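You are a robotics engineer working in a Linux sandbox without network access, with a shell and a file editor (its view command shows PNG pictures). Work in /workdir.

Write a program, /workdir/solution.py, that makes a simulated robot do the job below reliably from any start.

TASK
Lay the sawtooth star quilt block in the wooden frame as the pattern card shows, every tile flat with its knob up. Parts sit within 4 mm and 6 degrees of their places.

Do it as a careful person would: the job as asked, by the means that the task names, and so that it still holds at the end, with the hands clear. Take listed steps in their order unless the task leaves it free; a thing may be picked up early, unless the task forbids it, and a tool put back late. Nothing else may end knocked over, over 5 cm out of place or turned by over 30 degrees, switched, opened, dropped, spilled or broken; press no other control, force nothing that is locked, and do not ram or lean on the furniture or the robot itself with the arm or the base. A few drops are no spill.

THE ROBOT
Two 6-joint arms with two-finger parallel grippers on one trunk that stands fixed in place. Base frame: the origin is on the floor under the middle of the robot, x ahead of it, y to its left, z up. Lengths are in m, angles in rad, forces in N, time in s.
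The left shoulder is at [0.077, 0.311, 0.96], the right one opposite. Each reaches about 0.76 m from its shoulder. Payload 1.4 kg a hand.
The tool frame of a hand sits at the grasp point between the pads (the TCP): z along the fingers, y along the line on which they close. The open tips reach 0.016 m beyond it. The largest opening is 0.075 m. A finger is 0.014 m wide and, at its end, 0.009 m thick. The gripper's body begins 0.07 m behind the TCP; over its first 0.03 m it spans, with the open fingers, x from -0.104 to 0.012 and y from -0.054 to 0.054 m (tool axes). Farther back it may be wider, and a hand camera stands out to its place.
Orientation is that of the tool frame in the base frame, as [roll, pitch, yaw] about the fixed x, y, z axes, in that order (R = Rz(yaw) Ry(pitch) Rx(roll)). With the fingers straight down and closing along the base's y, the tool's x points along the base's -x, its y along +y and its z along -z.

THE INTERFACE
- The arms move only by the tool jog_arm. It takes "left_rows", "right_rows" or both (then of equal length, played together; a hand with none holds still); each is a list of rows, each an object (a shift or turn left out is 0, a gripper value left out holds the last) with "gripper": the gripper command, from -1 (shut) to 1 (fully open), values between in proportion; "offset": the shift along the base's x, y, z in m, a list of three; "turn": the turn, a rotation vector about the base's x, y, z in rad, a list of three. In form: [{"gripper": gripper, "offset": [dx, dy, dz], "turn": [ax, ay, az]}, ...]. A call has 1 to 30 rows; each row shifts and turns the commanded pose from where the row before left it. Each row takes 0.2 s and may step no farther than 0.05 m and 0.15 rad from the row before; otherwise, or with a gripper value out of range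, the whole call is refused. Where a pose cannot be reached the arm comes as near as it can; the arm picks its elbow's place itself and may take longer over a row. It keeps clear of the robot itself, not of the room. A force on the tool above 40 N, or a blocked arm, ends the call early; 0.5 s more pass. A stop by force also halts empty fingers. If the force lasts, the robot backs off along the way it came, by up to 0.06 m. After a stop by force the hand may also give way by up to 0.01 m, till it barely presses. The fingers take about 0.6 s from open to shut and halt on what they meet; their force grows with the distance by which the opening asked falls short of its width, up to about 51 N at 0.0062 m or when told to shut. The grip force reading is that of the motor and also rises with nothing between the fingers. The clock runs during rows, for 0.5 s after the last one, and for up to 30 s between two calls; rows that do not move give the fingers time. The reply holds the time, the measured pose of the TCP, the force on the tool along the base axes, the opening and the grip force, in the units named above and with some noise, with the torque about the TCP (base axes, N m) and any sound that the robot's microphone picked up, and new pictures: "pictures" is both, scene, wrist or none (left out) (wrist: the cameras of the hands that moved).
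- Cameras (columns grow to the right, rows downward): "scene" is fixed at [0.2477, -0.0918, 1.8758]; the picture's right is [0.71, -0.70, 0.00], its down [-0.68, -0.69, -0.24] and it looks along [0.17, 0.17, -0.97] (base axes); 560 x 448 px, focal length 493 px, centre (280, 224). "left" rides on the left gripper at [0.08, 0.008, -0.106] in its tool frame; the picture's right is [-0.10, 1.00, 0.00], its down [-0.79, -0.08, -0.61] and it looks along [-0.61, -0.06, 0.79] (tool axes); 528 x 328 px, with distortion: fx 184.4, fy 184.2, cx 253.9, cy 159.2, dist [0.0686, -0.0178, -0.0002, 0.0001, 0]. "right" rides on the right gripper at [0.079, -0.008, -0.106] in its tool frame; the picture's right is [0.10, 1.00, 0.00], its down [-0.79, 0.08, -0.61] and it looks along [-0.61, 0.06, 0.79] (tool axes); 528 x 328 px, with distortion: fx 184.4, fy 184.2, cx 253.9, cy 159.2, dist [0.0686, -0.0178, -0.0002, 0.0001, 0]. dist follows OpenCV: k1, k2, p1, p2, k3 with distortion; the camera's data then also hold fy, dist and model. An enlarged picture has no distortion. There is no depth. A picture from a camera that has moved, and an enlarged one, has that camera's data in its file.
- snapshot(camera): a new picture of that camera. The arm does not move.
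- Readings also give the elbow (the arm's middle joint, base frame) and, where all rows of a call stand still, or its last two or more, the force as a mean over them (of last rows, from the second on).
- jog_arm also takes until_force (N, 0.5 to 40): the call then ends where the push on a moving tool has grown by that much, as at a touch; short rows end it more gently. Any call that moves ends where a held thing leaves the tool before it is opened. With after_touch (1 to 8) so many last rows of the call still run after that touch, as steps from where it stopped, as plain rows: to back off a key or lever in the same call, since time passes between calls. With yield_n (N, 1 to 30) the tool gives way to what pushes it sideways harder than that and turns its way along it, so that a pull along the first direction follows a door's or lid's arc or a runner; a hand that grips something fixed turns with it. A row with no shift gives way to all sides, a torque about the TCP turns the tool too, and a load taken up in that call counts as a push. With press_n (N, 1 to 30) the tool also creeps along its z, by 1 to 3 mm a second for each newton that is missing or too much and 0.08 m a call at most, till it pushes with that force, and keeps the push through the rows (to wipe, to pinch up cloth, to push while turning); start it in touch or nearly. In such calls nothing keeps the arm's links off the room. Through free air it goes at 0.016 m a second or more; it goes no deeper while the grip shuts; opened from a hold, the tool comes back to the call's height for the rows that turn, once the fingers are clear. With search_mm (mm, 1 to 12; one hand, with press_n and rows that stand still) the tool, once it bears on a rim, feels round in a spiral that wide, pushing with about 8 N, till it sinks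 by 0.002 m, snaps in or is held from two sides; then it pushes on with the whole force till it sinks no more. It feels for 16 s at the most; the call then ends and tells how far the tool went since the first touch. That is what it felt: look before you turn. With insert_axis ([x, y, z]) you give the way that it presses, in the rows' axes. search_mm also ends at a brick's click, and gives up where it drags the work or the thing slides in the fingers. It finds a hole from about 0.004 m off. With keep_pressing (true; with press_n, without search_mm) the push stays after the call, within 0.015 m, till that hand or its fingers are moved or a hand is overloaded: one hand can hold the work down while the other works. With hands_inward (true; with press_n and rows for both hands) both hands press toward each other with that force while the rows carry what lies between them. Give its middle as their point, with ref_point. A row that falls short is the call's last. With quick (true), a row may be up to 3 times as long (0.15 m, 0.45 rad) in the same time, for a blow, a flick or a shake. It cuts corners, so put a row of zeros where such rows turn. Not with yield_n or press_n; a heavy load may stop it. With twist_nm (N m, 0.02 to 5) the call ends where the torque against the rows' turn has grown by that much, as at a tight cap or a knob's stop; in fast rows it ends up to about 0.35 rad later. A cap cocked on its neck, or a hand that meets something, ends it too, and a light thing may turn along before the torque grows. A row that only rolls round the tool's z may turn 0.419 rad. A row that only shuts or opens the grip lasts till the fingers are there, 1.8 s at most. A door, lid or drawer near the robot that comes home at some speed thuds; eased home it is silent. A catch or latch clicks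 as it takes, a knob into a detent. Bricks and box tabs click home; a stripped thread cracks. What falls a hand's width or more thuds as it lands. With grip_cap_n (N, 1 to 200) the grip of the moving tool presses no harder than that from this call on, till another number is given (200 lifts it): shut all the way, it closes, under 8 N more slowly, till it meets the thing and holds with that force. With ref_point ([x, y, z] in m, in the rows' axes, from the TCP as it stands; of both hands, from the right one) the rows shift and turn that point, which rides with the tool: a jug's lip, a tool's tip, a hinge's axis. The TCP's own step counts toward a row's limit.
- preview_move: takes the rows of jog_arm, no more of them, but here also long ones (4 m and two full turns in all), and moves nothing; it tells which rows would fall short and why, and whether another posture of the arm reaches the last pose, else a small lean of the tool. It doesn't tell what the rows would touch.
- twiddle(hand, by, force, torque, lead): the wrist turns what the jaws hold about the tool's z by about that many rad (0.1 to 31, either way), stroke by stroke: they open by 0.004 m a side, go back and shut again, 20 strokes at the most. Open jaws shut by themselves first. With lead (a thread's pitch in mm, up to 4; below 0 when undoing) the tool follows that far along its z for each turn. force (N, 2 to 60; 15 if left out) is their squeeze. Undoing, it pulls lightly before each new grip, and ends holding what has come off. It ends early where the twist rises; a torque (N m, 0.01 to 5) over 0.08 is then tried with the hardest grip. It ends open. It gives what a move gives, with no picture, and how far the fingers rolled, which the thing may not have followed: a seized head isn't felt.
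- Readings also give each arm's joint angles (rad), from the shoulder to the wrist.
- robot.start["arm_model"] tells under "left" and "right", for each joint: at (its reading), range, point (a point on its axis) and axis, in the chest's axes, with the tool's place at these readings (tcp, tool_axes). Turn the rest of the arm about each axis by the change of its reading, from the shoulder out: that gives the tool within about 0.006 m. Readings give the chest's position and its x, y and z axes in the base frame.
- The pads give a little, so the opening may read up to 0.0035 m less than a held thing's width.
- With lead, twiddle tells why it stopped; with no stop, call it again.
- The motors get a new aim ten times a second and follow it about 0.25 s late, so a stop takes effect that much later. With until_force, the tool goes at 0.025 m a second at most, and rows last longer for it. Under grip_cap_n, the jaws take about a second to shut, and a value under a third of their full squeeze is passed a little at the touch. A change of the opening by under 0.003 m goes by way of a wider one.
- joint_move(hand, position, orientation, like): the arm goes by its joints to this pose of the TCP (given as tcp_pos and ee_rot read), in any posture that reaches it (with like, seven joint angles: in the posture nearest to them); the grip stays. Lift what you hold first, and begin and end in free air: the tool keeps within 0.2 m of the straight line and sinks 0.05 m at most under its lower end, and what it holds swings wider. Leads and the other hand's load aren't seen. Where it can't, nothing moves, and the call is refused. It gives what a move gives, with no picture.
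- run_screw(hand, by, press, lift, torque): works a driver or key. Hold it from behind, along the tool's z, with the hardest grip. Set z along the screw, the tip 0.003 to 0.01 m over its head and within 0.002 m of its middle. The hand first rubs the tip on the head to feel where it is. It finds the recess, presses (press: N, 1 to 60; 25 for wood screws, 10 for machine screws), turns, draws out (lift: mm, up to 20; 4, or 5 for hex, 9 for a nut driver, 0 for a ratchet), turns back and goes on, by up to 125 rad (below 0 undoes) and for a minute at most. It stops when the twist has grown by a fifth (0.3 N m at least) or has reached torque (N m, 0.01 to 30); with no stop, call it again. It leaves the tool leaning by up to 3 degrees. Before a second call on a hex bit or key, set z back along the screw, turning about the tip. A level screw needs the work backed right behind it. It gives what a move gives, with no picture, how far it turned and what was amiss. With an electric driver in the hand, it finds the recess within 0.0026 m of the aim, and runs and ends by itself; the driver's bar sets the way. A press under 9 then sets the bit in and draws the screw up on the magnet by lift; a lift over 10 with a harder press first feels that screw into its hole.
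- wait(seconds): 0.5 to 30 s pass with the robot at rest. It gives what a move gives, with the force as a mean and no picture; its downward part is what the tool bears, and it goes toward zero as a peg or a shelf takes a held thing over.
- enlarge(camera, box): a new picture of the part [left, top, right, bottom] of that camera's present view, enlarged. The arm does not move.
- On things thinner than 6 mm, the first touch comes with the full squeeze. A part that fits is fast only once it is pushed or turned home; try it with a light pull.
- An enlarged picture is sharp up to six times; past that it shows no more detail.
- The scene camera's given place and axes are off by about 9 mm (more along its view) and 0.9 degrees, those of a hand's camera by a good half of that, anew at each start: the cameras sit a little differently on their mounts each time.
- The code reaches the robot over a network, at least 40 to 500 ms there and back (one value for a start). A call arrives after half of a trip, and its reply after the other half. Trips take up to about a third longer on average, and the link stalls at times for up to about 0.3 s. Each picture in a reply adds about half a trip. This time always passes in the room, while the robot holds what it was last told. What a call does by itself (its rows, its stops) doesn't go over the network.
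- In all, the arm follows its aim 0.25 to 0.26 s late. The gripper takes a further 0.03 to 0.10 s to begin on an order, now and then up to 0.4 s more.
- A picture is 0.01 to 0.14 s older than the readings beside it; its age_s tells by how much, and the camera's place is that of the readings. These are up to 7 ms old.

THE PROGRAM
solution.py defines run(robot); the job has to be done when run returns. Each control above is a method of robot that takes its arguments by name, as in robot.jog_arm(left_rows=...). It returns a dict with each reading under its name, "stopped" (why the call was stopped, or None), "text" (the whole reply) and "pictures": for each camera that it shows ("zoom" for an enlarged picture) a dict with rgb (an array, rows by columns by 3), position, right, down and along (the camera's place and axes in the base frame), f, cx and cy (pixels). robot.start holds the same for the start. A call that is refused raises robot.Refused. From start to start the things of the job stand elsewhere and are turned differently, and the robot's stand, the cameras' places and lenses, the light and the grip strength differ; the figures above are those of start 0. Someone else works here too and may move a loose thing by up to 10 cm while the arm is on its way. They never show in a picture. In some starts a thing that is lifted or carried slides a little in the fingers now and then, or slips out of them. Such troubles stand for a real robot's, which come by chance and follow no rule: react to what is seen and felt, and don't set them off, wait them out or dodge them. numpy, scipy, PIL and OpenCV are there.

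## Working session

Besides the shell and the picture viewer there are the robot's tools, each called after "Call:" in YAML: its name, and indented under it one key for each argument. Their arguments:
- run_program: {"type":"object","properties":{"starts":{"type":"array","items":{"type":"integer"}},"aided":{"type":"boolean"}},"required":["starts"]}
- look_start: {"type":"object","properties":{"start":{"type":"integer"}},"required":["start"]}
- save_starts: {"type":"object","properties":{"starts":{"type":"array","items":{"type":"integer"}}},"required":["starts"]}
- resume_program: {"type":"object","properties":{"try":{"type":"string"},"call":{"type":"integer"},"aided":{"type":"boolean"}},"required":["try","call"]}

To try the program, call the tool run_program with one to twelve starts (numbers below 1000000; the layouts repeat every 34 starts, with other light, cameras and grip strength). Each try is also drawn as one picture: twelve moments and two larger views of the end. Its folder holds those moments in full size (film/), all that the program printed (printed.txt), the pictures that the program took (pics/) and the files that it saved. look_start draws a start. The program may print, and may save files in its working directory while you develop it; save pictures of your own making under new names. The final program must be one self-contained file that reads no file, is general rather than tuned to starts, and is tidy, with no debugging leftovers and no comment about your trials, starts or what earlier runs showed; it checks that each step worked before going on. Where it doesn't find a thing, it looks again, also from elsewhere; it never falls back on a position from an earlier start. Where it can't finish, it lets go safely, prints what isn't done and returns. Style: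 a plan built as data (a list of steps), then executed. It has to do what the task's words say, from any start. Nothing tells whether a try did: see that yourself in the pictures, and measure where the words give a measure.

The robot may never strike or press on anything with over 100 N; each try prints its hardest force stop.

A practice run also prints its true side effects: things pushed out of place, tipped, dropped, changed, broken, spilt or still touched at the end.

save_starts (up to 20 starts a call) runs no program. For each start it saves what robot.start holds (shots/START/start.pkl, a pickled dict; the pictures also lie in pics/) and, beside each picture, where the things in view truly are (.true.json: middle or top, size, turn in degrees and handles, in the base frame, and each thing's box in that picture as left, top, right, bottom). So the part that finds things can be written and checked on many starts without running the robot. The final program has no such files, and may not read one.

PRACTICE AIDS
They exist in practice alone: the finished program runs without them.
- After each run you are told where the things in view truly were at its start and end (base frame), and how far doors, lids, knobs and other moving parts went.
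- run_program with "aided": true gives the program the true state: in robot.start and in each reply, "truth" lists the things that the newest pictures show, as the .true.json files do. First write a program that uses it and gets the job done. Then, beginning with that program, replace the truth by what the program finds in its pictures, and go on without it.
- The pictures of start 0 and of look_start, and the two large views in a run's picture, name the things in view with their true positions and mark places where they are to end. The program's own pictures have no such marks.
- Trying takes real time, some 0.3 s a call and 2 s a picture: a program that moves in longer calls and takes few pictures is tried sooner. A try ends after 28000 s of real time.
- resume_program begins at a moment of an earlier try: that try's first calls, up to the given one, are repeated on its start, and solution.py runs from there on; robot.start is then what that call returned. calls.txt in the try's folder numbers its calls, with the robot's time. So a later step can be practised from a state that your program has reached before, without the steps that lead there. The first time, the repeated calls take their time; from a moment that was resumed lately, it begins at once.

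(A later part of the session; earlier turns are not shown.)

```bash
cd /workdir; sed -n 1,290p src/f_job.py
```

```text
# ---------------------------------------------------------------- the job

CARRY_HEIGHT = 0.052        # over the board
PICK_HOVER = 0.03
# Places to look at: in the base frame for the frame; from the frame for the card and the tiles.
FRAME_LOOKOUTS = [(0.42, -0.03), (0.45, -0.2), (0.45, 0.15), (0.55, 0.0), (0.3, 0.0)]
CARD_LOOKOUTS = [(0.3, 0), (0.3, 0.15), (0.3, -0.15), (0.2, 0), (0.4, 0), (0.25, 0.35), (0.25, -0.35)]
TILE_LOOKOUTS = [(-0.08, 0.3), (0.17, 0.32), (0.2, 0.0), (-0.12, 0.0), (-0.08, -0.3), (0.17, -0.32)]
MORE_LOOKOUTS = [(x, y) for y in (-0.5, -0.18, 0.18, 0.5) for x in (-0.15, 0.05, 0.27)]


class Job:
    def __init__(self, robot):
        self.link, self.calibration = Link(robot), Calibration()
        self.arms = [Arm(self.link, side, self.calibration) for side in ROOTS]
        self.slots = block_slots()
        self.tiles = []         # the loose tiles that are known
        self.ground = []        # places where tiles have lain, so the table is there
        self.card = None
        self.spoiled = []       # the arms and poses with which something has failed
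        self.working = None     # the arm that is out over the table
        import debug; debug.CLOCK[0] = lambda: self.link.readings["time_s"]  #D

    # ------------------------------------------------------------ getting about

    @property
    def frame(self):
        return self.calibration.frame()

    def laid(self):
        return [slot for slot in self.slots if slot.laid is not None]

    def room(self, without=None):
        poses = [tile.pose for tile in self.tiles if tile is not without]
        return Room(self.frame, self.card, poses + [self.frame @ slot.laid for slot in self.laid()], self.spoiled)

    def go(self, arm, hand, width=None):
        """Travel to a pose, once the other arm is out of the way."""
        if self.working not in (arm, None):
            self.park(self.working)
        self.working = arm
        arm.travel(hand, self.frame[2, 3] + CARRY_HEIGHT, width)

    def park(self, arm):
        rest = forward(arm.side, [0.7 * OUTWARD[arm.side], 0.1, 1.75, 1.29, 0, 0])
        arm.travel(rest, self.frame[2, 3] + 2 * CARRY_HEIGHT)
        self.working = None if self.working is arm else self.working

    def look_over(self, place, standoff, arms=None, swing=0.0):
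        """Point the camera of the better placed arm at a place, turned by swing from straight on."""
        back = make_pose(shift=(0, 0, -standoff))
        hands = np.array([hand_pose(place, heading, lean) @ back for heading in HEADINGS
                          for lean in np.radians([0, 10, 20, 30, 40, 50])])
        options = []
        for arm in arms or self.arms:
            rolls = self.calibration.joints(arm.side, hands)[:, 5]
            costs = self.room().cost(arm, hands) + (rolls - swing) ** 2 + 0.3 * (arm is not self.working)
            options.append((costs.min(), arm, hands[costs.argmin()]))
        cost, arm, hand = min(options, key=lambda option: option[0])
        if not np.isfinite(cost):
            return self.look_over(place, standoff + 0.06, arms, swing) if standoff < 0.5 else None
        self.go(arm, hand, None if arm.tile else WIDEST)
        return arm

    # ------------------------------------------------------------ finding things

    def knobs(self, frame, but=None):
        return [apply(frame @ slot.laid, knob_body()) for slot in self.laid() if slot is not but]

    def sight_frame(self, arm, view, error, search=False):
        """The frame's pose as this picture shows it, or None; the calibration learns from it."""
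        held = [apply(view.hand @ arm.grip, tile_body(arm.tile.kind))] if arm.tile else []
        guess = spot_frame(view, self.frame[2, 3]) if search else self.frame
        fit = fit_frame(view, guess, error, held + self.knobs(guess))
        spread = np.sqrt(np.diag(inv(fit.information)))
        dbg("frame", fit.support, fit.samples, 1000 * difference(fit.pose, self.frame), "sd", 1000 * spread)  #D
        if fit.support < 0.6 or fit.samples < 100 or tilt_of(fit.pose) > 0.15 or spread[3:].max() > 0.004:
            return None
        quarters = round((yaw_of(self.frame) - yaw_of(fit.pose)) / (np.pi / 2))
        fit.pose = fit.pose @ flat_pose((0, 0, 0), quarters * np.pi / 2)
        self.calibration.learn(arm.side, arm.joints, view, fit)
        return fit.pose

    def find_frame(self, arms=None):
        """Look for the frame where it was last seen, then all over the table."""
        for place in [self.frame[:2, 3], *FRAME_LOOKOUTS]:
            arm = self.look_over((*place, self.frame[2, 3]), 0.22, arms)
            if arm and self.sight_frame(arm, arm.look(), 0.02, search=True) is not None:
                return
        raise Trouble("the frame was not found")

    def calibrate(self, arm):
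        """Learn where an arm's camera sits and how its readings err."""
        for place in FRAME_LOOKOUTS:
            if self.look_over((*place, self.frame[2, 3]), 0.22, [arm]) and arm.find_fingers():
                break
        else:
            raise Trouble(f"the {arm.side} camera does not make out its fingers")
        if self.sight_frame(arm, arm.look(), 0.02, search=True) is None:
            self.find_frame([arm])
        for standoff, swing in ((0.12, 1.2), (0.12, -1.2), (0.1, 0)):
            self.look_over(self.frame[:3, 3], standoff, [arm], swing)
            view = arm.look_at(self.frame[:3, 3], 0.4)
            if self.sight_frame(arm, view, 0.02) is None:
                self.sight_frame(arm, arm.look(), 0.02, search=True)

    def read_card(self):
        for offset in CARD_LOOKOUTS:
            arm = self.look_over(self.frame[:3, 3] + (*offset, 0.08), 0.36)
            if not arm:
                continue
            wide = arm.look()
            for outline in many_coloured(wide)[:3]:
                ray = np.r_[(outline.mean(0) - wide.centre) / wide.f, 1]
                view = arm.look(apply(arm.mount, ray), 2.6 * np.ptp(outline, axis=0).max())
                for block in filter(None, (read_block(view, shape, self.slots) for shape in many_coloured(view))):
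                    self.card, colours = block
                    for slot, colour in zip(self.slots, colours):
                        slot.colour = colour
                    dbg("card", self.card[:3, 3], self.card[:3, 2], view.camera[:3, 3], [c[0] for c in colours])  #D
                    return
        raise Trouble("the pattern card could not be read")

    def missing(self, colour):
        """How many tiles of a colour are neither laid nor known to lie about."""
        wanted = sum(slot.colour == colour and slot.laid is None for slot in self.slots)
        return wanted - sum(tile.colour == colour for tile in self.tiles)

    def unknown_patches(self, view, colour):
        """Places with a patch of a colour that no known thing accounts for."""
        known = [tile.pose for tile in self.tiles if tile.colour == colour]
        known += [self.frame @ slot.laid for slot in self.laid() if slot.colour == colour]
        outline = OUTLINES[KIND_OF[colour]]
        bodies = [apply(pose, prism(outline * 1.35, -0.003, TILE_THICK + 0.003)) for pose in known]
        if colour == "yellow":
            bodies.append(apply(self.frame, prism(ring(12)[:, :2] * (PLATE_HALF + 0.003), FRAME_TOP, FRAME_TOP + 0.001)))
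        places = colour_patches(view, colour, self.frame[2, 3] + 0.005, view.covering(bodies))
        return [place for place in places if place[0] > 0.1 and apply(inv(self.card), place)[2] > -0.02
                and min(norm((place - root)[:2]) for root in ROOTS.values()) < 0.8]

    def note_tile(self, view, colour, place):
        """Add the tile that a picture shows near place to the known ones."""
        fit = spot_tile(view, colour, place - UP * 0.005, 0.03)
        height = fit.pose[2, 3] - self.frame[2, 3]
        dbg("spot", colour, fit.support, fit.samples, fit.pose[:3, 3] * 1000, np.degrees(tilt_of(fit.pose)), np.degrees(yaw_of(fit.pose)))  #D
        if fit.support < 0.5 or fit.samples < 45 or not -0.035 < height < 0.05 or tilt_of(fit.pose) > 0.9:
            return
        if any(slot.colour == colour and apart(self.frame @ slot.laid, fit.pose) < 0.012 for slot in self.laid()):
            return
        self.tiles = [tile for tile in self.tiles if tile.colour != colour or apart(tile.pose, fit.pose) > 0.02]
        self.tiles.append(Tile(colour, fit.pose))
        self.ground.append(fit.pose[:2, 3])

    def scan(self, arm):
        """Look closely at whatever the arm's camera shows that may be an unknown tile."""
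        wide, tried = arm.look(), []
        while True:
            places = [(colour, place) for colour in KIND_OF if self.missing(colour) > 0
                      for place in self.unknown_patches(wide, colour)
                      if norm(wide.local(place)) < 0.55 and all(norm(place - other) > 0.015 for other in tried)]
            if not places:
                return
            place = min((place for _, place in places), key=lambda place: norm(wide.local(place)))
            view = arm.look_at(place, 0.26)
            tried.append(place)
            for colour, other in places:
                if other is place or view.sees(view.project(other + ring(6) * 0.035)[None]).all():
                    tried.append(other)
                    self.note_tile(view, colour, other)

    def survey(self, lookouts=TILE_LOOKOUTS):
        """Look over the table till all tiles are known."""
        for offset in lookouts:
            if all(self.missing(colour) <= 0 for colour in KIND_OF):
                return
            arm = self.look_over(self.frame[:3, 3] + (*offset, 0), 0.22)
            if arm:
                self.scan(arm)
        dbg("missing", [self.missing(colour) for colour in KIND_OF])  #D

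    def search_near(self, place):
        """Find a tile again that is no longer where it was."""
        offset = place[:2] - self.frame[:2, 3]
        self.survey([offset, *TILE_LOOKOUTS])

    # ------------------------------------------------------------ routes

    def free_spots(self, kind, room):
        """Places to set a tile down, each with a cost that is least close beside the frame."""
        radius = norm(OUTLINES[kind], axis=1).max()
        ground = cv2.convexHull(np.float32([*self.ground, *square_outline(FRAME_OUTER, room.frame[:3, 3])]))
        spots = []
        for x in np.arange(-0.2, 0.21, 0.04):
            for y in np.arange(-0.4, 0.41, 0.04):
                place = room.frame[:3, 3] + (x, y, 0)
                off_frame = abs(apply(inv(room.frame), place)).max() - FRAME_OUTER
                off_tiles = min((norm((pose[:3, 3] - place)[:2]) for pose in room.tiles), default=1) - 0.045
                if min(off_frame, off_tiles) > radius + 0.008 and cv2.pointPolygonTest(ground, place[:2], False) > 0:
                    spots.append((place, 2.0 * (abs(x - 0.02) + radius > 0.155 or abs(y) + radius > 0.32)))
        return spots or [(apply(room.frame, UP * FRAME_TOP), 0.0)]

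    def routes(self, slots):
        """The routes into these slots, which take the same kind of tile."""
        room = self.room()
        spots = self.free_spots(slots[0].kind, room)
        hands = np.array([flat_pose(place) for place, _ in spots])[:, None, None] @ GRASPS
        spot_costs = {arm: room.cost(arm, hands) for arm in self.arms}
        return [Routes(self.arms, room, slot, spots, spot_costs) for slot in slots]

    def choose(self, slot):
        """The arm, the tile and the routes for a slot, with the later slots of its colour in mind."""
        if not any(tile.colour == slot.colour for tile in self.tiles):
            self.survey(TILE_LOOKOUTS + MORE_LOOKOUTS)
        tiles = [tile for tile in self.tiles if tile.colour == slot.colour]
        if not tiles:
            raise Trouble(f"no {slot.colour} tile was found")
        others = [other for other in self.slots if other.colour == slot.colour and other.laid is None and other is not slot]
        routes = self.routes([slot, *others][:len(tiles)])
        costs = np.array([[[route.best_grasp(arm, tile.pose, self.room(tile))[0] + 0.2 * (arm is not self.working)
                            for arm in self.arms] for tile in tiles] for route in routes])
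        index = linear_sum_assignment(np.minimum(costs.min(2), 100) * np.r_[1.01, np.ones(len(routes) - 1)][:, None])[1][0]
        dbg("choose", slot.colour, slot.pose[:2, 3] * 1000, costs[0, index], tiles[index].pose[:3, 3] * 1000)  #D
        if not np.isfinite(costs[0, index].min()):
            raise Trouble(f"a {slot.colour} tile is out of reach")
        return self.arms[costs[0, index].argmin()], tiles[index], routes[0]

    # ------------------------------------------------------------ taking and setting down

    def sight_tile(self, arm, tile, error):
        """Measure a loose tile anew; one that is gone is searched for."""
        view = arm.look_at(apply(tile.pose, UP * TILE_THICK), 0.17)
        sunk = abs(apply(inv(self.frame), tile.pose[:3, 3])).max() < FRAME_INNER
        fit = fit_tile(view, tile.colour, tile.pose, min(error, 0.008), slack_of(0.15, 0.2, 0.01, 0.01), sunk=sunk)
        if fit.support < 0.7:
            fit = max(fit, spot_tile(view, tile.colour, tile.pose[:3, 3], 0.03), key=lambda fit: fit.support)
        dbg("tile", tile.colour, fit.support, fit.samples, 1000 * difference(fit.pose, tile.pose))  #D
        if fit.support < 0.45 or fit.samples < 35:
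            self.tiles.remove(tile)
            self.search_near(tile.pose[:3, 3])
            raise Trouble(f"a {tile.colour} tile is not where it was")
        turns = Slot(tile.kind, fit.pose, None).turns()
        tile.pose = min(turns, key=lambda pose: norm(pose - tile.pose))

    def sight_held(self, arm, sunk=False, bodies=()):
        """Measure how the tile sits in the fingers; the bodies may hide parts of it."""
        view = arm.look(apply(arm.grip, UP * TILE_THICK), 230 if arm.tile.kind == "large" else 170)
        tile, guess, hidden = arm.tile, view.hand @ arm.grip, view.covering(bodies)
        fit = fit_tile(view, tile.colour, guess, 0.003, slack_of(0.05, 0.08, 0.003, 0.003), hidden, sunk)
        if fit.support < 0.65:
            fits = [fit, fit_tile(view, tile.colour, guess, 0.012, slack_of(0.3, 0.3, 0.01, 0.01), hidden, sunk),
                    spot_tile(view, tile.colour, guess[:3, 3], 0.012, hidden)]
            fit = max(fits, key=lambda fit: fit.support)
        pose = min(Slot(tile.kind, fit.pose, None).turns(), key=lambda pose: norm(pose - guess))
        dbg("held", fit.support, fit.samples, 1000 * difference(inv(view.hand) @ pose, arm.grip), arm.width)  #D
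        if fit.support < 0.35 or norm(apply(inv(view.hand) @ pose, UP * KNOB_TOP)) > 0.025:
            raise Trouble(f"the {tile.colour} tile is not in the fingers")
        arm.grip = inv(view.hand) @ pose

    @staticmethod
    def gripping(arm):
        return 0.006 < arm.width < 0.016

    def pick(self, arm, tile, routes):
        """Take a tile by its knob."""
        for attempt in range(3):
            cost, grasp = routes.best_grasp(arm, tile.pose, self.room(tile), min(attempt, 1.0))
            if not np.isfinite(cost):
                raise Trouble(f"the {arm.side} arm cannot take the {tile.colour} tile")
            hover = tile.pose @ raised(grasp, PICK_HOVER)
            off = difference(hover, arm.hand)
            if attempt and norm(off[:3]) < 0.3 and norm(off[3:5]) < 0.014:
                break
            self.go(arm, hover, OPENING)
            self.sight_tile(arm, tile, 0.015)
        dbg("grasp", arm.side, cost, np.degrees(np.pi - tilt_of(grasp)), arm.joints_for(tile.pose @ grasp))  #D
        arm.slide(tile.pose @ raised(grasp, 0.004))
        pad = make_pose(shift=(0, 0, 0.009))
        for _ in range(3):
            self.sight_tile(arm, tile, 0.005)
            goal = tile.pose @ grasp @ pad
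            axes = (tile.pose @ flat_pose((0, 0, 0), yaw_of(grasp @ hand_pose((0, 0, 0), 0, 0))))[:3, :3].T
            weights = block_diag(np.eye(3) / 0.08, axes / [[0.0018], [0.004], [0.0015]])
            error = norm(weights @ difference(goal, arm.hand @ pad))
            dbg("pick error", error, 1000 * axes @ difference(goal, arm.hand @ pad)[3:])  #D
            arm.trim(pad, goal, weights)
            if error < 5:
                break
        dbg("pick left", 1000 * axes @ difference(goal, arm.hand @ pad)[3:])  #D
        arm.set_width(0.0)
        if not self.gripping(arm):
```

```bash
cd /workdir; sed -n 290,540p src/f_job.py; cat chk.py; cat ins.py; cat seg.py; cat t20.py
```

```text
        if not self.gripping(arm):
            dbg("width", arm.width)  #D
            self.spoiled.append((arm, arm.hand))
            self.back_off(arm)
            raise Trouble(f"the fingers missed the knob of a {tile.colour} tile")
        self.tiles.remove(tile)
        arm.tile, arm.grip = tile, inv(arm.hand) @ tile.pose
        arm.grip[1, 3] = 0
        arm.slide(raised(arm.hand, PICK_HOVER))
        self.sight_held(arm)
        dbg("grip", 1000 * difference(inv(arm.grip), grasp))  #D

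    def back_off(self, arm):
        """Open the fingers and lift them off the knob."""
        arm.set_width(OPENING)
        arm.tile = arm.grip = None
        arm.slide(raised(arm.hand, PICK_HOVER + 0.005))

    def set_down(self, arm, pose):
        """Put the held tile on a free spot."""
        tile = arm.tile
        self.go(arm, raised(pose, 0.025) @ inv(arm.grip))
        self.sight_held(arm)
        arm.slide(raised(pose, 0.003) @ inv(arm.grip))
        arm.trim(arm.grip, raised(pose, 0.001), np.diag(1 / np.array([0.1, 0.1, 0.2, 0.01, 0.01, 0.002])), 2)
        tile.pose = flat_pose((*(arm.hand @ arm.grip)[:2, 3], pose[2, 3]), yaw_of(arm.hand @ arm.grip))
        self.tiles.append(tile)
        self.back_off(arm)
        self.sight_tile(arm, tile, 0.008)

    # ------------------------------------------------------------ laying a tile in the frame

    def gaps(self, kind, pose):
        """The gaps that a tile at this pose in the frame leaves to what is about it."""
        outline = outline_at(kind, pose)
        others = [outline_at(slot.kind, slot.laid) for slot in self.laid() if apart(slot.laid, pose) < 0.075]
        to_rim = FRAME_INNER - (outline @ ring(4)[:, :2].T).max(0)
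        return np.r_[to_rim, [gap(outline, other) for other in [square_outline(PLATE_HALF), *others]]]

    def roomiest(self, kind, pose):
        """The pose near this one that leaves the widest gaps."""
        def tightness(shift):
            gaps = self.gaps(kind, make_pose(shift=(*shift / 1000, 0)) @ pose)
            return np.log(np.exp(-gaps / 0.0004).sum()) + 0.3 * shift @ shift

        shift = minimize(tightness, np.zeros(2), method="Powell", options={"xtol": 0.02, "ftol": 0.001}).x
        return make_pose(shift=(*shift / 1000, 0)) @ pose

    def sight_over_frame(self, arm):
        """A picture from over the frame, and the frame's pose in it."""
        view = arm.look((0.008, 0, 0.026), 320)
        frame = self.sight_frame(arm, view, 0.007)
        if frame is None:
            view = arm.look()
            frame = self.sight_frame(arm, view, 0.025)
        if frame is None:
            self.find_frame([arm])
            raise Trouble("the frame is not where it was")
        return view, frame

    def sight_laid(self, view, frame, slot, guess, cover=(), flat=False):
        """The fit of the tile in a slot, in the frame's axes."""
        slack = slack_of(0.005, 0.05, 0.003, 0.0003) if flat else slack_of(0.1, 0.1, 0.004, 0.004)
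        hidden = view.covering([*cover, *self.knobs(frame, slot)])
        fit = fit_tile(view, slot.colour, frame @ guess, 0.002 if flat else 0.004, slack, hidden, sunk=True)
        fit.pose = inv(frame) @ fit.pose
        return fit

    def insert(self, arm, slot, goal):
        """Lower the held tile into its slot; goal is its pose there, in the frame's axes.

        The tile goes in by the shoulder alone, whose arc is true whatever the friction.
        Before that, the other joints put it where that arc leads through the opening."""
        depth = FRAME_TOP - FLOOR_TOP
        self.go(arm, self.frame @ raised(goal, depth + 0.024) @ inv(arm.grip))
        entry, held = None, raised(goal, 0.03)
        for _ in range(16):
            view, frame = self.sight_over_frame(arm)
            self.sight_held(arm, held[2, 3] < FRAME_TOP, self.knobs(frame) if held[2, 3] < FRAME_TOP + 0.01 else ())
            held = inv(frame) @ view.hand @ arm.grip
            if entry is None:
                cover = [apply(frame @ held, tile_body(slot.kind))]
                for other in self.laid():
                    if apart(other.laid, goal) < 0.05:
                        fit = self.sight_laid(view, frame, other, other.laid, cover, flat=True)
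                        dbg("neighbour", fit.support, fit.samples, 1000 * difference(fit.pose, other.laid))  #D
                        if fit.support > 0.6 and fit.samples > 40:
                            other.laid = fit.pose
                entry = raised(self.roomiest(slot.kind, goal), depth - 0.001)
                dbg("entry", 1000 * difference(entry, goal)[3:5], 1000 * self.gaps(slot.kind, entry).min())  #D
            heights = apply(held, tile_body(slot.kind)[:len(OUTLINES[slot.kind])])[:, 2]
            shift = arm.hand @ inv(view.hand) @ frame
            arc = block_diag(frame[:3, :3].T, frame[:3, :3].T) @ arm.jacobian(arm.grip)[:, SHOULDER]
            arc /= -arc[5]
            above = held[2, 3] - entry[2, 3]
            arriving = nudged(held, arc * max(above, 0))
            room = self.gaps(slot.kind, arriving).min()
            off = difference(entry, arriving)
            dbg("insert", "h", 1000 * (heights.min() - FRAME_TOP), 1000 * (heights.max() - FRAME_TOP), "off", 1000 * off, "room", 1000 * room)  #D
            if heights.max() < FRAME_TOP - 0.0015 and norm(off[3:5]) < 0.005:
                break
            ready = shift @ nudged(entry, -arc * 0.004)
            if not np.isfinite(self.room().cost(arm, [ready] @ inv(arm.grip))[0]):
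                raise Trouble("the tile has shifted in the fingers")
            if norm(off[3:5]) > 0.015 or norm(off[:3]) > 0.15:
                self.go(arm, raised(ready, 0.02) @ inv(arm.grip))
            elif above > 0.016 or norm(off[:3]) > 0.06:
                arm.slide(raised(ready, 0.005) @ inv(arm.grip))
                held = raised(entry, 0.007)
            elif above < 0.007 and np.ptp(heights) < 0.003 and room > 0.4 * self.gaps(slot.kind, entry).min() and norm(off[3:5]) < 0.0015:
                sink = (held[2, 3] - FRAME_TOP + 0.0045) / -arm.jacobian(arm.grip)[5, SHOULDER]
                arm.pulse(np.eye(6)[SHOULDER] * sink)
                held = goal
            else:
                lateral = np.eye(3) + np.outer(arc[3:], UP)
                lateral[2] = UP
                weights = block_diag(frame[:3, :3].T / [[0.025], [0.025], [0.012]], lateral @ frame[:3, :3].T / [[0.0004], [0.0004], [0.0022]])
                arm.trim(arm.grip, ready, weights)
        else:
            self.spoiled.append((arm, arm.hand))
            raise Trouble(f"the {slot.colour} tile does not go in")
        snug = make_pose(shift=slot.snug + UP * (0.002 - depth + 0.001)) @ entry
        arm.trim(arm.grip, shift @ snug, np.diag(1 / np.array([0.05, 0.05, 0.03, 0.0008, 0.0008, 0.0015])), 2)
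        dbg("release", 1000 * difference(inv(shift) @ arm.hand @ arm.grip, goal))  #D
        self.back_off(arm)
        slot.laid = make_pose(shift=slot.snug / 2) @ goal
        self.judge(arm, slot, self.sight_over_frame(arm)[1])

    def lies_right(self, arm, slot, frame):
        """Whether a close picture shows a slot's tile flat in its place; if so, its pose is noted."""
        view = arm.look_at(apply(frame @ slot.laid, UP * TILE_THICK), 0.17)
        fit = self.sight_laid(view, frame, slot, slot.laid)
        dbg("judge", slot.colour, fit.support, fit.samples, 1000 * slot.error(fit.pose))  #D
        if fit.support < 0.45 or fit.samples < 30 or tilt_of(fit.pose) > 0.08 or fit.pose[2, 3] > FLOOR_TOP + 0.004:
            return False
        flat = flat_pose((*fit.pose[:2, 3], FLOOR_TOP), yaw_of(fit.pose))
        fit = self.sight_laid(view, frame, slot, flat, flat=True)
        error = slot.error(fit.pose)
        dbg("laid", fit.support, 1000 * error[2:5])  #D
        if fit.support < 0.4 or abs(error[2]) > 0.08 or norm(error[3:5]) > 0.0033:
            return False
        slot.laid = fit.pose
        return True

    def judge(self, arm, slot, frame):
        """Check a slot's tile, if need be from elsewhere too; one that lies wrong counts as loose again."""
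        if self.lies_right(arm, slot, frame):
            return
        place = apply(self.frame, slot.pose[:3, 3])
        arm = self.look_over(place, 0.075, [arm], 0.6 if arm.joints[5] < 0 else -0.6) or arm
        frame = self.sight_over_frame(arm)[1]
        if not self.lies_right(arm, slot, frame):
            self.tiles.append(Tile(slot.colour, self.frame @ slot.laid))
            slot.laid = None
            raise Trouble(f"the {slot.colour} tile does not lie right")

    def inspect(self):
        """Look over the laid tiles once more."""
        frame = None
        for slot in self.laid():
            if frame is None or not self.lies_right(self.working, slot, frame):
                with suppress(Trouble):
                    frame = None
                    arm = self.look_over(self.frame[:3, 3], 0.1)
                    self.judge(arm, slot, self.sight_over_frame(arm)[1])
                    frame = self.sight_over_frame(arm)[1]

    def recover(self, arm):
        """After a trouble: a tile that has left the fingers is searched for."""
        if arm.tile:
            place = (arm.hand @ arm.grip)[:3, 3]
            arm.slide(raised(arm.hand, max(self.frame[2, 3] + 0.04 - place[2], 0.002)))
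            try:
                self.sight_held(arm)
            except Trouble:
                arm.tile = arm.grip = None
                self.search_near(place)

    def let_go(self, arm):
        """Put a tile that is still held down on a free spot."""
        if arm.tile:
            slot = next(slot for slot in self.slots if slot.kind == arm.tile.kind)
            self.set_down(arm, self.routes([slot])[0].destination(arm, direct=False)[0])

    def advance(self, slot):
        """Bring a tile into a slot, or to a spot from where it is better taken anew."""
        arm = self.working
        if arm and arm.tile and arm.tile.colour == slot.colour:
            routes = self.routes([slot])[0]
        else:
            if arm:
                self.let_go(arm)
            arm, tile, routes = self.choose(slot)
            self.pick(arm, tile, routes)
        pose, direct = routes.destination(arm)
        dbg("destination", direct, pose[:3, 3] * 1000, arm.joints_for(pose @ inv(arm.grip)))  #D
        if direct:
            self.insert(arm, slot, inv(routes.room.frame) @ pose)
        else:
            self.set_down(arm, pose)

    def lay(self, slot):
        """Fill a slot, if it is empty, starting afresh after each trouble."""
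        for _ in range(8):
            if slot.laid is not None:
                return
            try:
                self.advance(slot)
            except Trouble as trouble:
                print(f"Trying again: {trouble}.")
                dbg("TROUBLE", trouble)  #D
                if self.working:
                    with suppress(Trouble):
                        self.recover(self.working)

    def withdraw(self, arm):
        with suppress(Trouble):
            self.let_go(arm)
        self.park(arm)


def run(robot):
    job = Job(robot)
    laying = [*((job.lay, slot) for slot in job.slots[:LIMIT]), (job.inspect,)]
    plan = [*((job.park, arm) for arm in job.arms),
            *((job.calibrate, arm) for arm in job.arms),
            (job.read_card,),
            (job.survey,),
            *laying,
            *laying[:-1]]
    try:
        for step, *arguments in plan:
            step(*arguments)
            save()  #D
    except Trouble as trouble:
        print(f"Gave up: {trouble}.")
    finally:  #D
        save()  #D
    for arm in job.arms:
        with suppress(Trouble):
            job.withdraw(arm)
    empty = [f"{slot.colour or ''} {slot.kind}".strip() for slot in job.slots if slot.laid is None]
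    print(f"Not laid: {', '.join(empty)}." if empty else "The block is laid.")
# offline planning check on the true layouts
from quilt import *
from truth import things,start
import sys
class Rb:
    def __init__(s,i): s.start=start(i)
for i in map(int,sys.argv[1:]):
    job=Job(Rb(i)); T=things(i); F=[t for t in T if 'frame' in t['name']][0]
    job.calibration.state[48:51]=(*F['centre'][:2],0.748)
    for t in T:
        if 'tile' in t['name']:
            job.tiles.append(Tile({'sq':'green','sm':'red','la':'blue'}[t['name'][:2]],flat_pose((*t['centre'][:2],t['centre'][2]-0.012),np.radians(t['yaw'])))); job.ground.append(t['centre'][:2])
    out=[]
    for t in job.tiles:
        c=min(job.room(t).cost(a,t.pose@GRASPS).min() for a in job.arms)
        if c>1.8: out.append((t.kind,t.pose[:3,3].round(3).tolist(),round(float(c),1)))
    sl=[min(job.room().slot_cost(a,(job.frame@s.pose)@GRASPS).min() for a in job.arms) for s in job.slots]
    print(i,F['centre'][:2],'slot max %.2f'%max(sl),out)
import sys,re,numpy as np
for run in sys.argv[1:]:
    print('==',run); cur=None; lean=0
    for l in open(f'runs/{run}/dbg.txt'):
        w=l.replace('[',' ').replace(']',' ').split()
        if len(w)<3: continue
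        if w[2]=='grasp': lean=float(w[5]); side=w[3]
        if w[2]=='choose': col=w[3]
        if w[2]=='destination' and w[3]=='True': cur=dict(t=w[0],n=0,s=[],q=w[7:13],room=None,pos=w[4:6])
        if cur is None: continue
        if w[2]=='held': cur['s'].append(float(w[3]))
        if w[2]=='entry': cur['room']=float(w[5])
        if w[2]=='insert': cur['n']+=1
        if w[2] in('laid','TROUBLE'):
            print(f"{cur['t']:>7} {col[:3]} {side[0]} L{lean:3.0f} q2 {float(cur['q'][2]):.1f} q4 {float(cur['q'][4]):4.1f} q5 {float(cur['q'][5]):4.1f} n{cur['n']:2d} sup {np.mean(cur['s'] or [0]):.2f} room {cur['room']}",' '.join(w[2:] if w[2]=='laid' else w[-3:])); cur=None
import sys,re
run,t0,t1=sys.argv[1],float(sys.argv[2]),float(sys.argv[3]); skip=sys.argv[4] if len(sys.argv)>4 else '^$'
for l in open(f'/workdir/runs/{run}/dbg.txt'):
    w=l.split()
    try: t=float(w[0])
    except: continue
    if t0<=t<=t1 and not re.search(skip,w[2]):
        l=re.sub(r' sd .*','',l); l=re.sub(r'-?\d+\.\d+',lambda m:f'{float(m.group()):.2f}' if abs(float(m.group()))<2 else f'{float(m.group()):.1f}',l)
        print(re.sub(r'\s+',' ',l).replace('[ ','[').replace(' ]',']').strip())
from L import *
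import sys
ims=[];logs={}
for a in sys.argv[3:]:
    run,i=a.split(':'); run=run if '_' in run else '009_start'+run
    if run not in logs: logs[run]=load(run)
    ims.append(cv2.resize(img(logs[run]['views'][int(i)],a),None,fx=float(sys.argv[2]),fy=float(sys.argv[2]),interpolation=cv2.INTER_CUBIC))
mont(ims,'v/a.png',int(sys.argv[1]),1)
```

```bash
cd /workdir; for s in 3 5 7 16 22; do echo $s; tail -1 runs/015_start$s/dbg.txt | cut -c1-100; ls -la --time-style=full-iso runs/015_start$s/dbg.txt runs/015_start$s/calls.txt | cut -c30-; wc -l runs/015_start$s/calls.txt; done; ls runs/015_start5; python3 ins.py 015_start5 015_start22; nproc; free -g
```

```text
3
4021.6 v1443 tile blue 0.787 164 [-3.83 -5.98 -1.75  0.88 -0.5   0.66]
64 1970-01-01 00:00:00.000000000 +0000 runs/015_start3/calls.txt
98 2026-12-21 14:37:53.142936398 +0000 runs/015_start3/dbg.txt
3175 runs/015_start3/calls.txt
5
2763.2 v1017 laid 0.932 [ 1.68  0.96 -0.88]
95 1970-01-01 00:00:00.000000000 +0000 runs/015_start5/calls.txt
70 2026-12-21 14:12:59.690031335 +0000 runs/015_start5/dbg.txt
2248 runs/015_start5/calls.txt
7
1748.1 v486 laid 0.628 [-3.09 -2.04 -1.02]
1 1970-01-01 00:00:00.000000000 +0000 runs/015_start7/calls.txt
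8 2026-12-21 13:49:43.074031335 +0000 runs/015_start7/dbg.txt
1115 runs/015_start7/calls.txt
16
4337.1 v1956 laid 0.639 [-2.88  2.52 -0.75]
66 1970-01-01 00:00:00.000000000 +0000 runs/015_start16/calls.txt
85 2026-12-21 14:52:58.558031335 +0000 runs/015_start16/dbg.txt
3947 runs/015_start16/calls.txt
22
1465.1 v439 laid 0.590 [-10.01  -0.25  -0.5 ]
9 1970-01-01 00:00:00.000000000 +0000 runs/015_start22/calls.txt
2 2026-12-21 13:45:08.390031335 +0000 runs/015_start22/dbg.txt
997 runs/015_start22/calls.txt
calls.txt
dbg.txt
film
film.png
log.pkl
pics
printed.txt
solution.py
== 015_start5
  147.0 gre r L  6 q2 1.1 q4  0.0 q5  0.1 n 5 sup 0.73 room 1.12 laid 0.831 5.35 0.09 0.12
  188.2 gre r L 10 q2 1.4 q4  0.0 q5  0.1 n 4 sup 0.78 room 1.12 laid 0.902 0.9 -0.16 0.48
  229.7 gre l L 35 q2 1.6 q4 -0.3 q5  0.4 n 5 sup 0.88 room 1.12 laid 0.916 1.89 -0.6 -0.3
  282.5 gre r L 12 q2 1.7 q4 -0.1 q5  0.4 n 4 sup 0.77 room 1.12 laid 0.694 3.5 -0.31 -0.31
  315.2 red r L  0 q2 1.2 q4 -0.0 q5  0.1 n 8 sup 0.72 room 1.458 laid 0.839 -3.06 -0.47 0.7
  384.0 red l L  0 q2 1.2 q4 -0.0 q5  0.4 n 6 sup 0.82 room 1.455 laid 0.763 2.05 -0.93 -0.34
  433.8 red r L  0 q2 2.0 q4 -0.0 q5 -0.3 n 6 sup 0.78 room 1.457 laid 0.765 14.06 0.51 -0.39
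  486.6 red r L  0 q2 1.6 q4  0.0 q5 -0.3 n 4 sup 0.69 room 1.454 laid 0.836 -4.45 0.43 -0.58
  531.1 yel r L 24 q2 2.0 q4  0.0 q5 -0.1 n 7 sup 0.67 room 1.457 laid 0.908 2.09 0.67 0.05
  597.1 yel l L  6 q2 1.0 q4 -0.0 q5  0.7 n16 sup 0.77 room 1.128 not go in
  666.1 yel l L  6 q2 0.8 q4 -0.0 q5  0.7 n16 sup 0.78 room 1.143 not go in
  767.6 yel l L  0 q2 1.1 q4  0.0 q5 -1.2 n16 sup 0.73 room 1.137 not go in
  879.4 yel l L  0 q2 1.1 q4  0.0 q5 -1.3 n 3 sup 0.77 room 1.137 laid 0.761 -29.11 -3.56 0.24
  918.6 yel l L 12 q2 1.1 q4  0.0 q5 -0.3 n 6 sup 0.76 room 1.468 laid 0.728 -18.27 -1.59 -0.06
  966.5 yel l L  0 q2 1.2 q4  0.0 q5 -0.5 n 9 sup 0.86 room 1.416 laid 0.869 1.91 -0.09 0.34
 1044.3 yel r L 18 q2 2.3 q4 -0.2 q5  0.5 n16 sup 0.70 room 1.25 not go in
 1155.8 yel r L 18 q2 2.3 q4 -0.1 q5  0.5 n16 sup 0.76 room 1.436 not go in
 1247.4 yel r L  0 q2 1.9 q4  0.0 q5 -0.3 n 0 sup 0.00 room None the measured one
 1276.3 yel r L  0 q2 1.9 q4  0.0 q5 -0.2 n16 sup 0.75 room 1.454 not go in
 1332.4 yel r L  0 q2 1.8 q4  0.0 q5 -0.3 n16 sup 0.74 room 1.412 not go in
 1418.4 yel r L  0 q2 2.0 q4  0.0 q5 -1.0 n16 sup 0.70 room 1.3 not go in
 1522.1 blu r L  0 q2 1.2 q4  0.0 q5  0.2 n 6 sup 0.75 room 0.72 laid 0.776 1.52 0.55 1.95
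 1574.9 blu r L 30 q2 2.1 q4  0.0 q5 -0.0 n 6 sup 0.79 room 0.602 laid 0.734 3.6 -0.32 0.67
 1635.4 blu l L  6 q2 1.2 q4 -0.0 q5  0.7 n16 sup 0.83 room 1.025 not go in
 1734.8 blu l L  6 q2 1.1 q4  0.1 q5  0.7 n16 sup 0.82 room 1.108 not go in
 1820.4 blu l L  6 q2 0.9 q4  0.1 q5  0.7 n15 sup 0.81 room 1.124 in the fingers
 1902.6 blu l L  6 q2 1.1 q4  0.0 q5  0.0 n11 sup 0.88 room 1.125 laid 0.875 1.41 -0.95 0.62
 1984.5 blu r L  0 q2 1.9 q4  0.0 q5  1.1 n16 sup 0.85 room 1.071 not go in
 2056.2 blu r L  0 q2 1.9 q4  0.0 q5  1.1 n16 sup 0.86 room 1.171 not go in
 2129.0 blu r L  0 q2 1.9 q4  0.0 q5  1.1 n16 sup 0.85 room 1.107 not go in
 2221.5 blu r L 10 q2 1.6 q4  0.1 q5  0.3 n16 sup 0.74 room 1.107 not go in
 2296.0 blu r L 10 q2 1.7 q4  0.1 q5  0.3 n 5 sup 0.74 room 1.107 laid 0.762 1.71 -0.79 -0.76
 2350.8 yel r L  0 q2 2.2 q4  0.0 q5 -1.7 n16 sup 0.72 room 0.784 not go in
 2429.6 yel r L  0 q2 2.3 q4 -0.1 q5 -1.6 n16 sup 0.71 room 0.619 not go in
 2504.9 yel r L  0 q2 2.3 q4 -0.2 q5 -1.6 n16 sup 0.70 room 0.949 not go in
 2605.5 yel l L 18 q2 1.0 q4  0.0 q5 -0.0 n16 sup 0.67 room 1.071 not go in
 2715.3 yel l L 18 q2 1.0 q4 -0.0 q5 -0.0 n 8 sup 0.68 room 1.439 laid 0.932 1.68 0.96 -0.88
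== 015_start22
  120.8 gre r L 24 q2 1.1 q4  0.1 q5 -0.2 n 4 sup 0.70 room 1.12 laid 0.761 -1.96 0.16 0.39
  163.0 gre l L  6 q2 0.9 q4 -0.0 q5  0.1 n 5 sup 0.78 room 1.12 laid 0.853 3.48 -0.16 0.05
  213.0 gre r L 18 q2 2.1 q4  0.1 q5 -0.1 n 4 sup 0.70 room 1.12 laid 0.832 0.33 -0.46 0.58
  267.7 gre r L 35 q2 1.8 q4 -0.2 q5  0.3 n 4 sup 0.75 room 1.12 laid 0.636 2.29 0.16 -0.52
  322.6 red l L 40 q2 1.1 q4 -0.5 q5  0.6 n16 sup 0.54 room 1.459 not go in
  485.0 red r L 18 q2 1.3 q4 -0.0 q5  0.2 n16 sup 0.70 room 1.436 not go in
  580.8 red r L 18 q2 1.4 q4 -0.0 q5  0.2 n15 sup 0.70 room 1.46 laid 0.786 32.14 0.53 -1.52
  675.5 red r L  0 q2 1.2 q4  0.1 q5  1.1 n 4 sup 0.74 room 1.455 laid 0.843 -1.71 0.45 -0.07
  762.1 red r L 10 q2 1.2 q4  0.1 q5  0.4 n 3 sup 0.81 room 1.291 laid 0.624 -4. 0.76 1.08
  819.3 red r L 40 q2 2.1 q4 -0.3 q5  0.4 n 3 sup 0.65 room 1.456 in the fingers
  840.9 red r L 40 q2 2.1 q4 -0.3 q5  0.5 n12 sup 0.60 room 1.456 laid 0.742 0.63 0.6 0.33
  943.1 yel r L  0 q2 1.0 q4  0.0 q5  1.6 n 3 sup 0.74 room 0.809 laid 0.675 3.34 -0.76 -0.32
  986.5 yel l L 24 q2 1.0 q4  0.0 q5 -0.1 n 1 sup 0.67 room 1.49 in the fingers
 1029.9 yel r L 12 q2 0.8 q4  0.1 q5 -0.4 n 5 sup 0.71 room 1.483 laid 0.699 1.88 -0.55 -0.47
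 1085.0 yel l L 10 q2 1.0 q4 -0.2 q5 -1.7 n 5 sup 0.73 room 1.416 laid 0.657 29.1 -0.54 -0.8
 1138.3 yel r L  0 q2 1.5 q4  0.0 q5 -0.6 n 5 sup 0.73 room 1.441 laid 0.710 14.61 -0.9 -0.29
 1184.8 blu r L 35 q2 1.4 q4  0.5 q5 -0.8 n 6 sup 0.76 room 0.032 laid 0.766 -17.43 -0.19 -1.99
 1235.8 blu l L 18 q2 1.1 q4 -0.1 q5  0.3 n16 sup 0.74 room 0.919 not go in
 1336.2 blu l L 18 q2 0.9 q4 -0.2 q5  0.4 n 3 sup 0.76 room 0.919 laid 0.847 -18.09 -1.49 0.38
 1371.2 blu l L 24 q2 1.2 q4 -0.0 q5 -0.0 n 4 sup 0.73 room 0.307 laid 0.860 -3.66 -1.02 0.24
 1421.5 blu r L  0 q2 1.4 q4  0.0 q5  0.8 n 5 sup 0.77 room 1.07 laid 0.572 -9. -0.35 -0.19
2
               total        used        free      shared  buff/cache   available
Mem:               3           0           3           0           0           3
Swap:              0           0           0
```

```bash
cd /workdir; python3 seg.py 015_start5 150 330 | cut -c1-170
```

```text
151.0 v40 frame 0.98 109 [2.2 -0.46 2.1 -0.51 3.4 1.97]
151.0 v41 held 0.66 142 [4.0 2.9 1.06 0.02 -0. 0.02] 0.01
151.0 v41 entry [-0.51 -0.] 1.12
151.0 v41 insert h 20.0 20.9 off [44.0 -45.0 3.0 6.4 11.2 0.] room -5.8
153.5 v42 frame 0.99 99 [3.8 2.5 2.7 -0.95 1.87 0.02]
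153.5 v43 frame 1.00 153 [4.4 1.52 2.4 -0.72 1.93 -0.14]
153.5 v44 held 0.69 142 [-0.25 0.45 0.09 0.03 0.01 -0.] 0.01
153.5 v44 insert h 9.4 9.7 off [14.2 -12.7 4.9 1.60 3.9 0.] room -1.09
157.9 v45 frame 0.98 100 [2.3 -3.3 0.33 0.69 -0.27 0.83]
157.9 v46 held 0.73 142 [-0.11 -2.2 -0.31 0.01 0.01 -0.] 0.01
157.9 v46 insert h 2.1 2.8 off [-8.5 -9.4 1.63 0.59 -1.33 0.] room -0.24
161.9 v47 frame 1.00 101 [2.9 -4.1 -0.31 0.07 -0.16 0.52]
161.9 v48 held 0.74 142 [0.13 0.37 -0.46 0.03 -0.01 -0.05] 0.01
161.9 v48 insert h 2.4 2.7 off [-1.08 -5.8 -0.37 -0.33 -0.05 0.] room 1.06
164.3 v49 frame 0.95 128 [2.3 -2. 0.08 0.43 -0.09 0.96]
164.3 v50 held 0.85 94 [-9.1 0.07 22.2 0.67 -0.01 -0.77] 0.01
164.3 v50 insert h -7.7 -6.6 off [-2.7 -22.9 21.6 2.8 1.80 6.2] room -0.25
168.4 v50 release [11.9 12.6 -2.1 -0.10 -0. 1.03]
171.4 v51 frame 0.99 117 [3.1 -3.9 -0.96 0.23 -0.82 1.53]
171.4 v52 judge green 0.84 114 [-2.6 4.3 5.7 0.19 0.20 -0.64]
171.4 v52 laid 0.83 [5.3 0.09 0.12]
171.4 v52 choose green [-67.8 67.8] [inf 0.18] [231.1 -386.9 747.8]
177.1 v53 tile green 0.86 129 [3.7 -3.0 12.7 3.1 0.18 3.2]
177.1 v53 grasp right 0.16 10.0 [-0.31 0.41 2.3 0.57 -0.06 -0.31]
178.9 v54 tile green 0.81 126 [0.93 -4.1 -2.9 0.44 0.78 -0.20]
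178.9 v54 pick error 2.1 [1.64 -0.29 -2.7]
185.2 v54 pick left [-2.9 0.78 0.55]
188.2 v55 held 0.86 101 [14.6 -1.05 -7.9 -0.32 0.15 -1.12] 0.01
188.2 v55 grip [6.8 -2.1 -4.0 1.44 -1.91 -1.42]
188.2 v55 destination True [299.0 -27.1 756.0] [0.85 0.89 1.38 1. 0.03 0.07]
192.6 v56 frame 0.92 294 [8.2 9.3 2.4 -1.69 0.79 -0.29]
192.6 v57 held 0.85 101 [1.47 4.3 0.39 0.03 0.04 -0.08] 0.01
192.6 v57 entry [0.51 -0.] 1.12
192.6 v57 insert h 23.5 24.6 off [67.1 -38.8 -2.5 6.8 11.9 0.] room -5.2
195.0 v58 frame 0.93 253 [1.11 8.6 -1.54 -0.36 -0.54 0.91]
195.0 v59 held 0.79 101 [-4.2 -1.81 -1.13 -0.06 0.02 0.13] 0.01
195.0 v59 insert h 5.5 6.2 off [7.0 -6.0 -2.8 1.47 3.4 0.] room 0.10
202.0 v60 frame 0.94 238 [-3.0 4.7 3.4 -0.87 0.02 1.86]
202.0 v61 held 0.76 101 [0.28 0.24 -0.30 -0.01 0.03 -0.01] 0.01
202.0 v61 insert h 1.31 2.5 off [-8.4 5.7 0.30 -1.20 -0.40 0.] room 0.71
204.6 v62 frame 0.88 225 [-5.0 5.7 -1.03 -0.04 -0.25 1.46]
204.6 v63 held 0.72 75 [-0.83 -5.9 0.81 0.10 0.04 -0.12] 0.01
204.6 v63 insert h -2.8 -2.1 off [-11.6 6.2 -0.60 -0.28 0.36 1.45] room 0.78
207.0 v63 release [15.1 -0.09 -0.67 -0.70 1.01 3.1]
210.0 v64 frame 0.93 293 [0.77 2.8 0.22 0.67 -0.08 1.80]
210.0 v65 judge green 0.93 110 [-2.2 2.2 0.70 -0.08 0.62 -0.95]
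210.0 v65 laid 0.90 [0.90 -0.16 0.48]
210.0 v65 choose green [-67.8 -67.8] [1.39 3.4] [596.1 35.4 744.0]
221.2 v66 tile green 0.88 132 [2.2 -17.1 11.7 6.1 6.3 0.98]
221.2 v66 grasp left 1.25 35.0 [-0.44 1.11 1.06 0.37 0.07 -0.12]
223.3 v67 tile green 0.80 126 [-1.94 1.81 5.8 1.87 2.4 0.82]
223.3 v67 pick error 3.2 [0.99 3.9 -4.5]
226.7 v67 pick left [0.56 0.65 0.60]
229.7 v68 held 0.85 108 [-10.5 4.0 11.6 -1.11 -0.06 0.01] 0.01
229.7 v68 grip [-5.6 -8.8 3.2 -1.30 0.19 -0.87]
229.7 v68 destination True [297.2 -162.1 757.3] [-1.01 0.81 1.56 0.24 -0.30 0.42]
234.2 v69 frame 0.96 168 [5.6 0.24 -11.3 -0.05 -0.85 -1.15]
234.2 v70 held 0.91 108 [1.48 1.01 -1.27 -0.17 -0.03 0.17] 0.01
234.2 v70 entry [0.51 -0.] 1.12
234.2 v70 insert h 25.9 26.0 off [-44.4 -29.6 -28.9 4.3 -7.8 0.] room -3.3
236.7 v71 frame 0.99 175 [2.6 -0.13 2.1 2.3 1.36 -0.63]
236.7 v72 held 0.87 108 [-0.28 2.4 2.5 -0.01 0.01 -0.02] 0.01
236.7 v72 insert h 8.7 9.1 off [-13.0 -5.4 6.1 2.7 -1.41 0.] room -1.16
243.7 v73 frame 1.00 189 [-0.84 -0.50 0.17 0.37 -0.29 0.18]
243.7 v74 held 0.86 108 [0.69 0.38 -0.63 -0.03 -0.03 0.07] 0.01
243.7 v74 insert h 0.42 1.57 off [-16.4 10.8 -3.6 -1.34 -1.57 0.] room -0.52
247.9 v75 frame 1.00 184 [-1.21 -0.63 -0.15 -0.40 -0.46 0.33]
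247.9 v76 held 0.87 108 [1.49 -0.61 -0.71 -0.01 -0.02 -0.03] 0.01
247.9 v76 insert h 1.52 2.2 off [-10.7 6.8 -0.29 -0.86 -0.31 0.] room 0.81
250.3 v77 frame 0.97 194 [-2.0 0.02 0.26 -0.25 -0.13 0.36]
250.3 v78 held 0.87 83 [0.43 -15.4 -2.2 0.42 -0.03 -0.37] 0.01
250.3 v78 insert h -4.0 -3.9 off [-0.12 2.4 -1.68 -0.23 -1.48 3.0] room 0.42
254.2 v78 release [-6.3 5.4 -2.1 0.46 0.34 0.90]
257.2 v79 frame 0.98 185 [-0.17 1.06 -0.07 0.85 0.39 0.84]
257.2 v80 judge green 0.92 107 [-14.9 -1.22 2.6 -0.61 -0.50 -0.12]
257.2 v80 laid 0.92 [1.89 -0.60 -0.30]
257.2 v80 choose green [67.8 -67.8] [7.2 0.34] [533.8 -166.6 750.5]
269.1 v81 tile green 0.81 137 [-4.3 -1.25 5.5 3.3 0.94 -1.47]
269.1 v81 grasp right 0.17 12.0 [0.30 1.02 1.11 0.76 0.03 -0.07]
271.1 v82 tile green 0.85 120 [1.49 -7.5 -0.51 0.57 -0.45 0.21]
271.1 v82 pick error 5.3 [-1.20 -0.65 -8.0]
274.5 v83 tile green 0.83 111 [3.3 1.13 3.9 0.39 0.20 1.12]
274.5 v83 pick error 1.15 [0.06 -0.36 1.70]
279.5 v83 pick left [1.25 -0.15 1.04]
282.5 v84 held 0.85 98 [-0.16 -24.4 -0.96 -0.34 0.16 0.01] 0.01
282.5 v84 grip [-6.9 29.7 -0.03 -0.08 0.04 -0.67]
282.5 v84 destination True [434.1 -164. 756.6] [0.36 0.67 1.72 0.54 -0.05 0.36]
285.5 v85 frame 0.94 186 [3.3 -6.4 4.0 -1.01 0.81 -2.4]
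285.5 v86 held 0.80 98 [7.0 -3.8 3.5 -0.12 -0.02 0.12] 0.01
285.5 v86 entry [-0.51 -0.] 1.12
285.5 v86 insert h 20.5 21.6 off [26.0 -74.8 7.3 11.4 5.5 0.] room -4.6
288.1 v87 frame 0.94 179 [1.40 -4.5 4.1 -0.48 0.25 -1.48]
288.1 v88 held 0.75 98 [4.9 -1.46 1.29 -0.22 0.05 0.35] 0.01
288.1 v88 insert h 6.3 6.7 off [8.7 -13.4 1.65 2.3 1.04 0.] room 0.04
293.7 v89 frame 0.93 183 [2.6 -6.2 -0.50 0.42 -0.28 -0.80]
293.7 v90 held 0.83 98 [-0.30 0.43 0.52 -0.08 0.05 0.18] 0.01
293.7 v90 insert h 1.90 2.1 off [0.37 -4.7 -3.1 -0.18 -0.87 0.] room 0.72
296.2 v91 frame 0.93 184 [4.1 -7.0 0.22 0.13 -0.10 -0.02]
296.2 v92 held 0.69 73 [3.5 -5.1 2.8 0.27 -0.22 -0.83] 0.01
296.2 v92 insert h -6.2 -5.3 off [8.0 -12.3 0.01 2.9 0.24 4.8] room 0.88
298.7 v92 release [-12.1 0.38 -2.4 0.05 -0.81 2.5]
301.7 v93 frame 0.91 202 [-0.08 -7.8 -0.36 0.12 -0.06 0.14]
301.7 v94 judge green 0.69 114 [-7.9 -4.3 0.81 -0.36 -0.38 0.13]
301.7 v94 laid 0.69 [3.5 -0.31 -0.31]
301.7 v94 choose red [58.3 32.2] [0.57 0.06] [343.2 66.2 751.9]
308.2 v95 tile red 0.83 125 [-7.8 -0.65 4.9 5.3 5.7 -3.8]
308.2 v95 grasp right 0.19 0.00 [1. 1.10 0.94 1.06 0.02 -0.75]
310.3 v96 tile red 0.82 124 [-4.1 -4.3 -4.7 2.7 -2.3 0.59]
310.3 v96 pick error 4.2 [-0.96 -1.45 -6.2]
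312.2 v96 pick left [-0.29 -0.88 -1.39]
315.2 v97 held 0.71 82 [-18.9 6.3 -9.0 -1.58 0.42 -0.02] 0.01
315.2 v97 grip [18.9 -20.4 -2.9 0.17 -1.01 1.15]
315.2 v97 destination True [425.8 -63.7 754.5] [0.60 0.97 1.18 0.94 -0.01 0.08]
319.4 v98 frame 1.00 235 [-1.76 0.67 -4.4 -0.28 -0.15 -1.13]
319.4 v99 held 0.66 83 [-43.9 19.6 -10.1 -0.08 0.32 0.33] 0.01
319.4 v99 neighbour 0.90 51 [0.63 -0. -1.57 0.45 0.38 0.04]
319.4 v99 entry [0.36 -0.72] 1.46
319.4 v99 insert h 19.5 21.6 off [4.3 -91.4 -17.4 13.6 3.6 0.] room -12.3
322.0 v100 frame 1.00 219 [-3.4 -2.8 1.15 0. 0.57 -0.80]
322.0 v101 held 0.69 83 [-10.2 0.61 -4.3 -0.08 0.09 0.23] 0.01
322.0 v101 insert h 5.6 6.3 off [-6.4 -19.9 1.16 1.59 2.4 0.] room -0.17
326.2 v102 frame 1.00 207 [-1.01 -0.48 0.76 0.18 -0.09 0.17]
326.2 v103 held 0.68 83 [-0.82 0.66 0.59 0.01 -0.01 -0.01] 0.01
326.2 v103 insert h 2.4 3.4 off [-17.9 -15.1 0.85 0.12 -0.42 0.] room 1.31
328.9 v104 frame 1.00 198 [-1.87 -0.30 -0.37 -0.25 -0.35 0.37]
328.9 v105 held 0.77 55 [69.7 -28.5 20.3 1.49 -0.60 -2.1] 0.01
328.9 v105 insert h -0.58 1.31 off [31.1 40.5 20.4 2.1 1.14 0.] room -1.28
```

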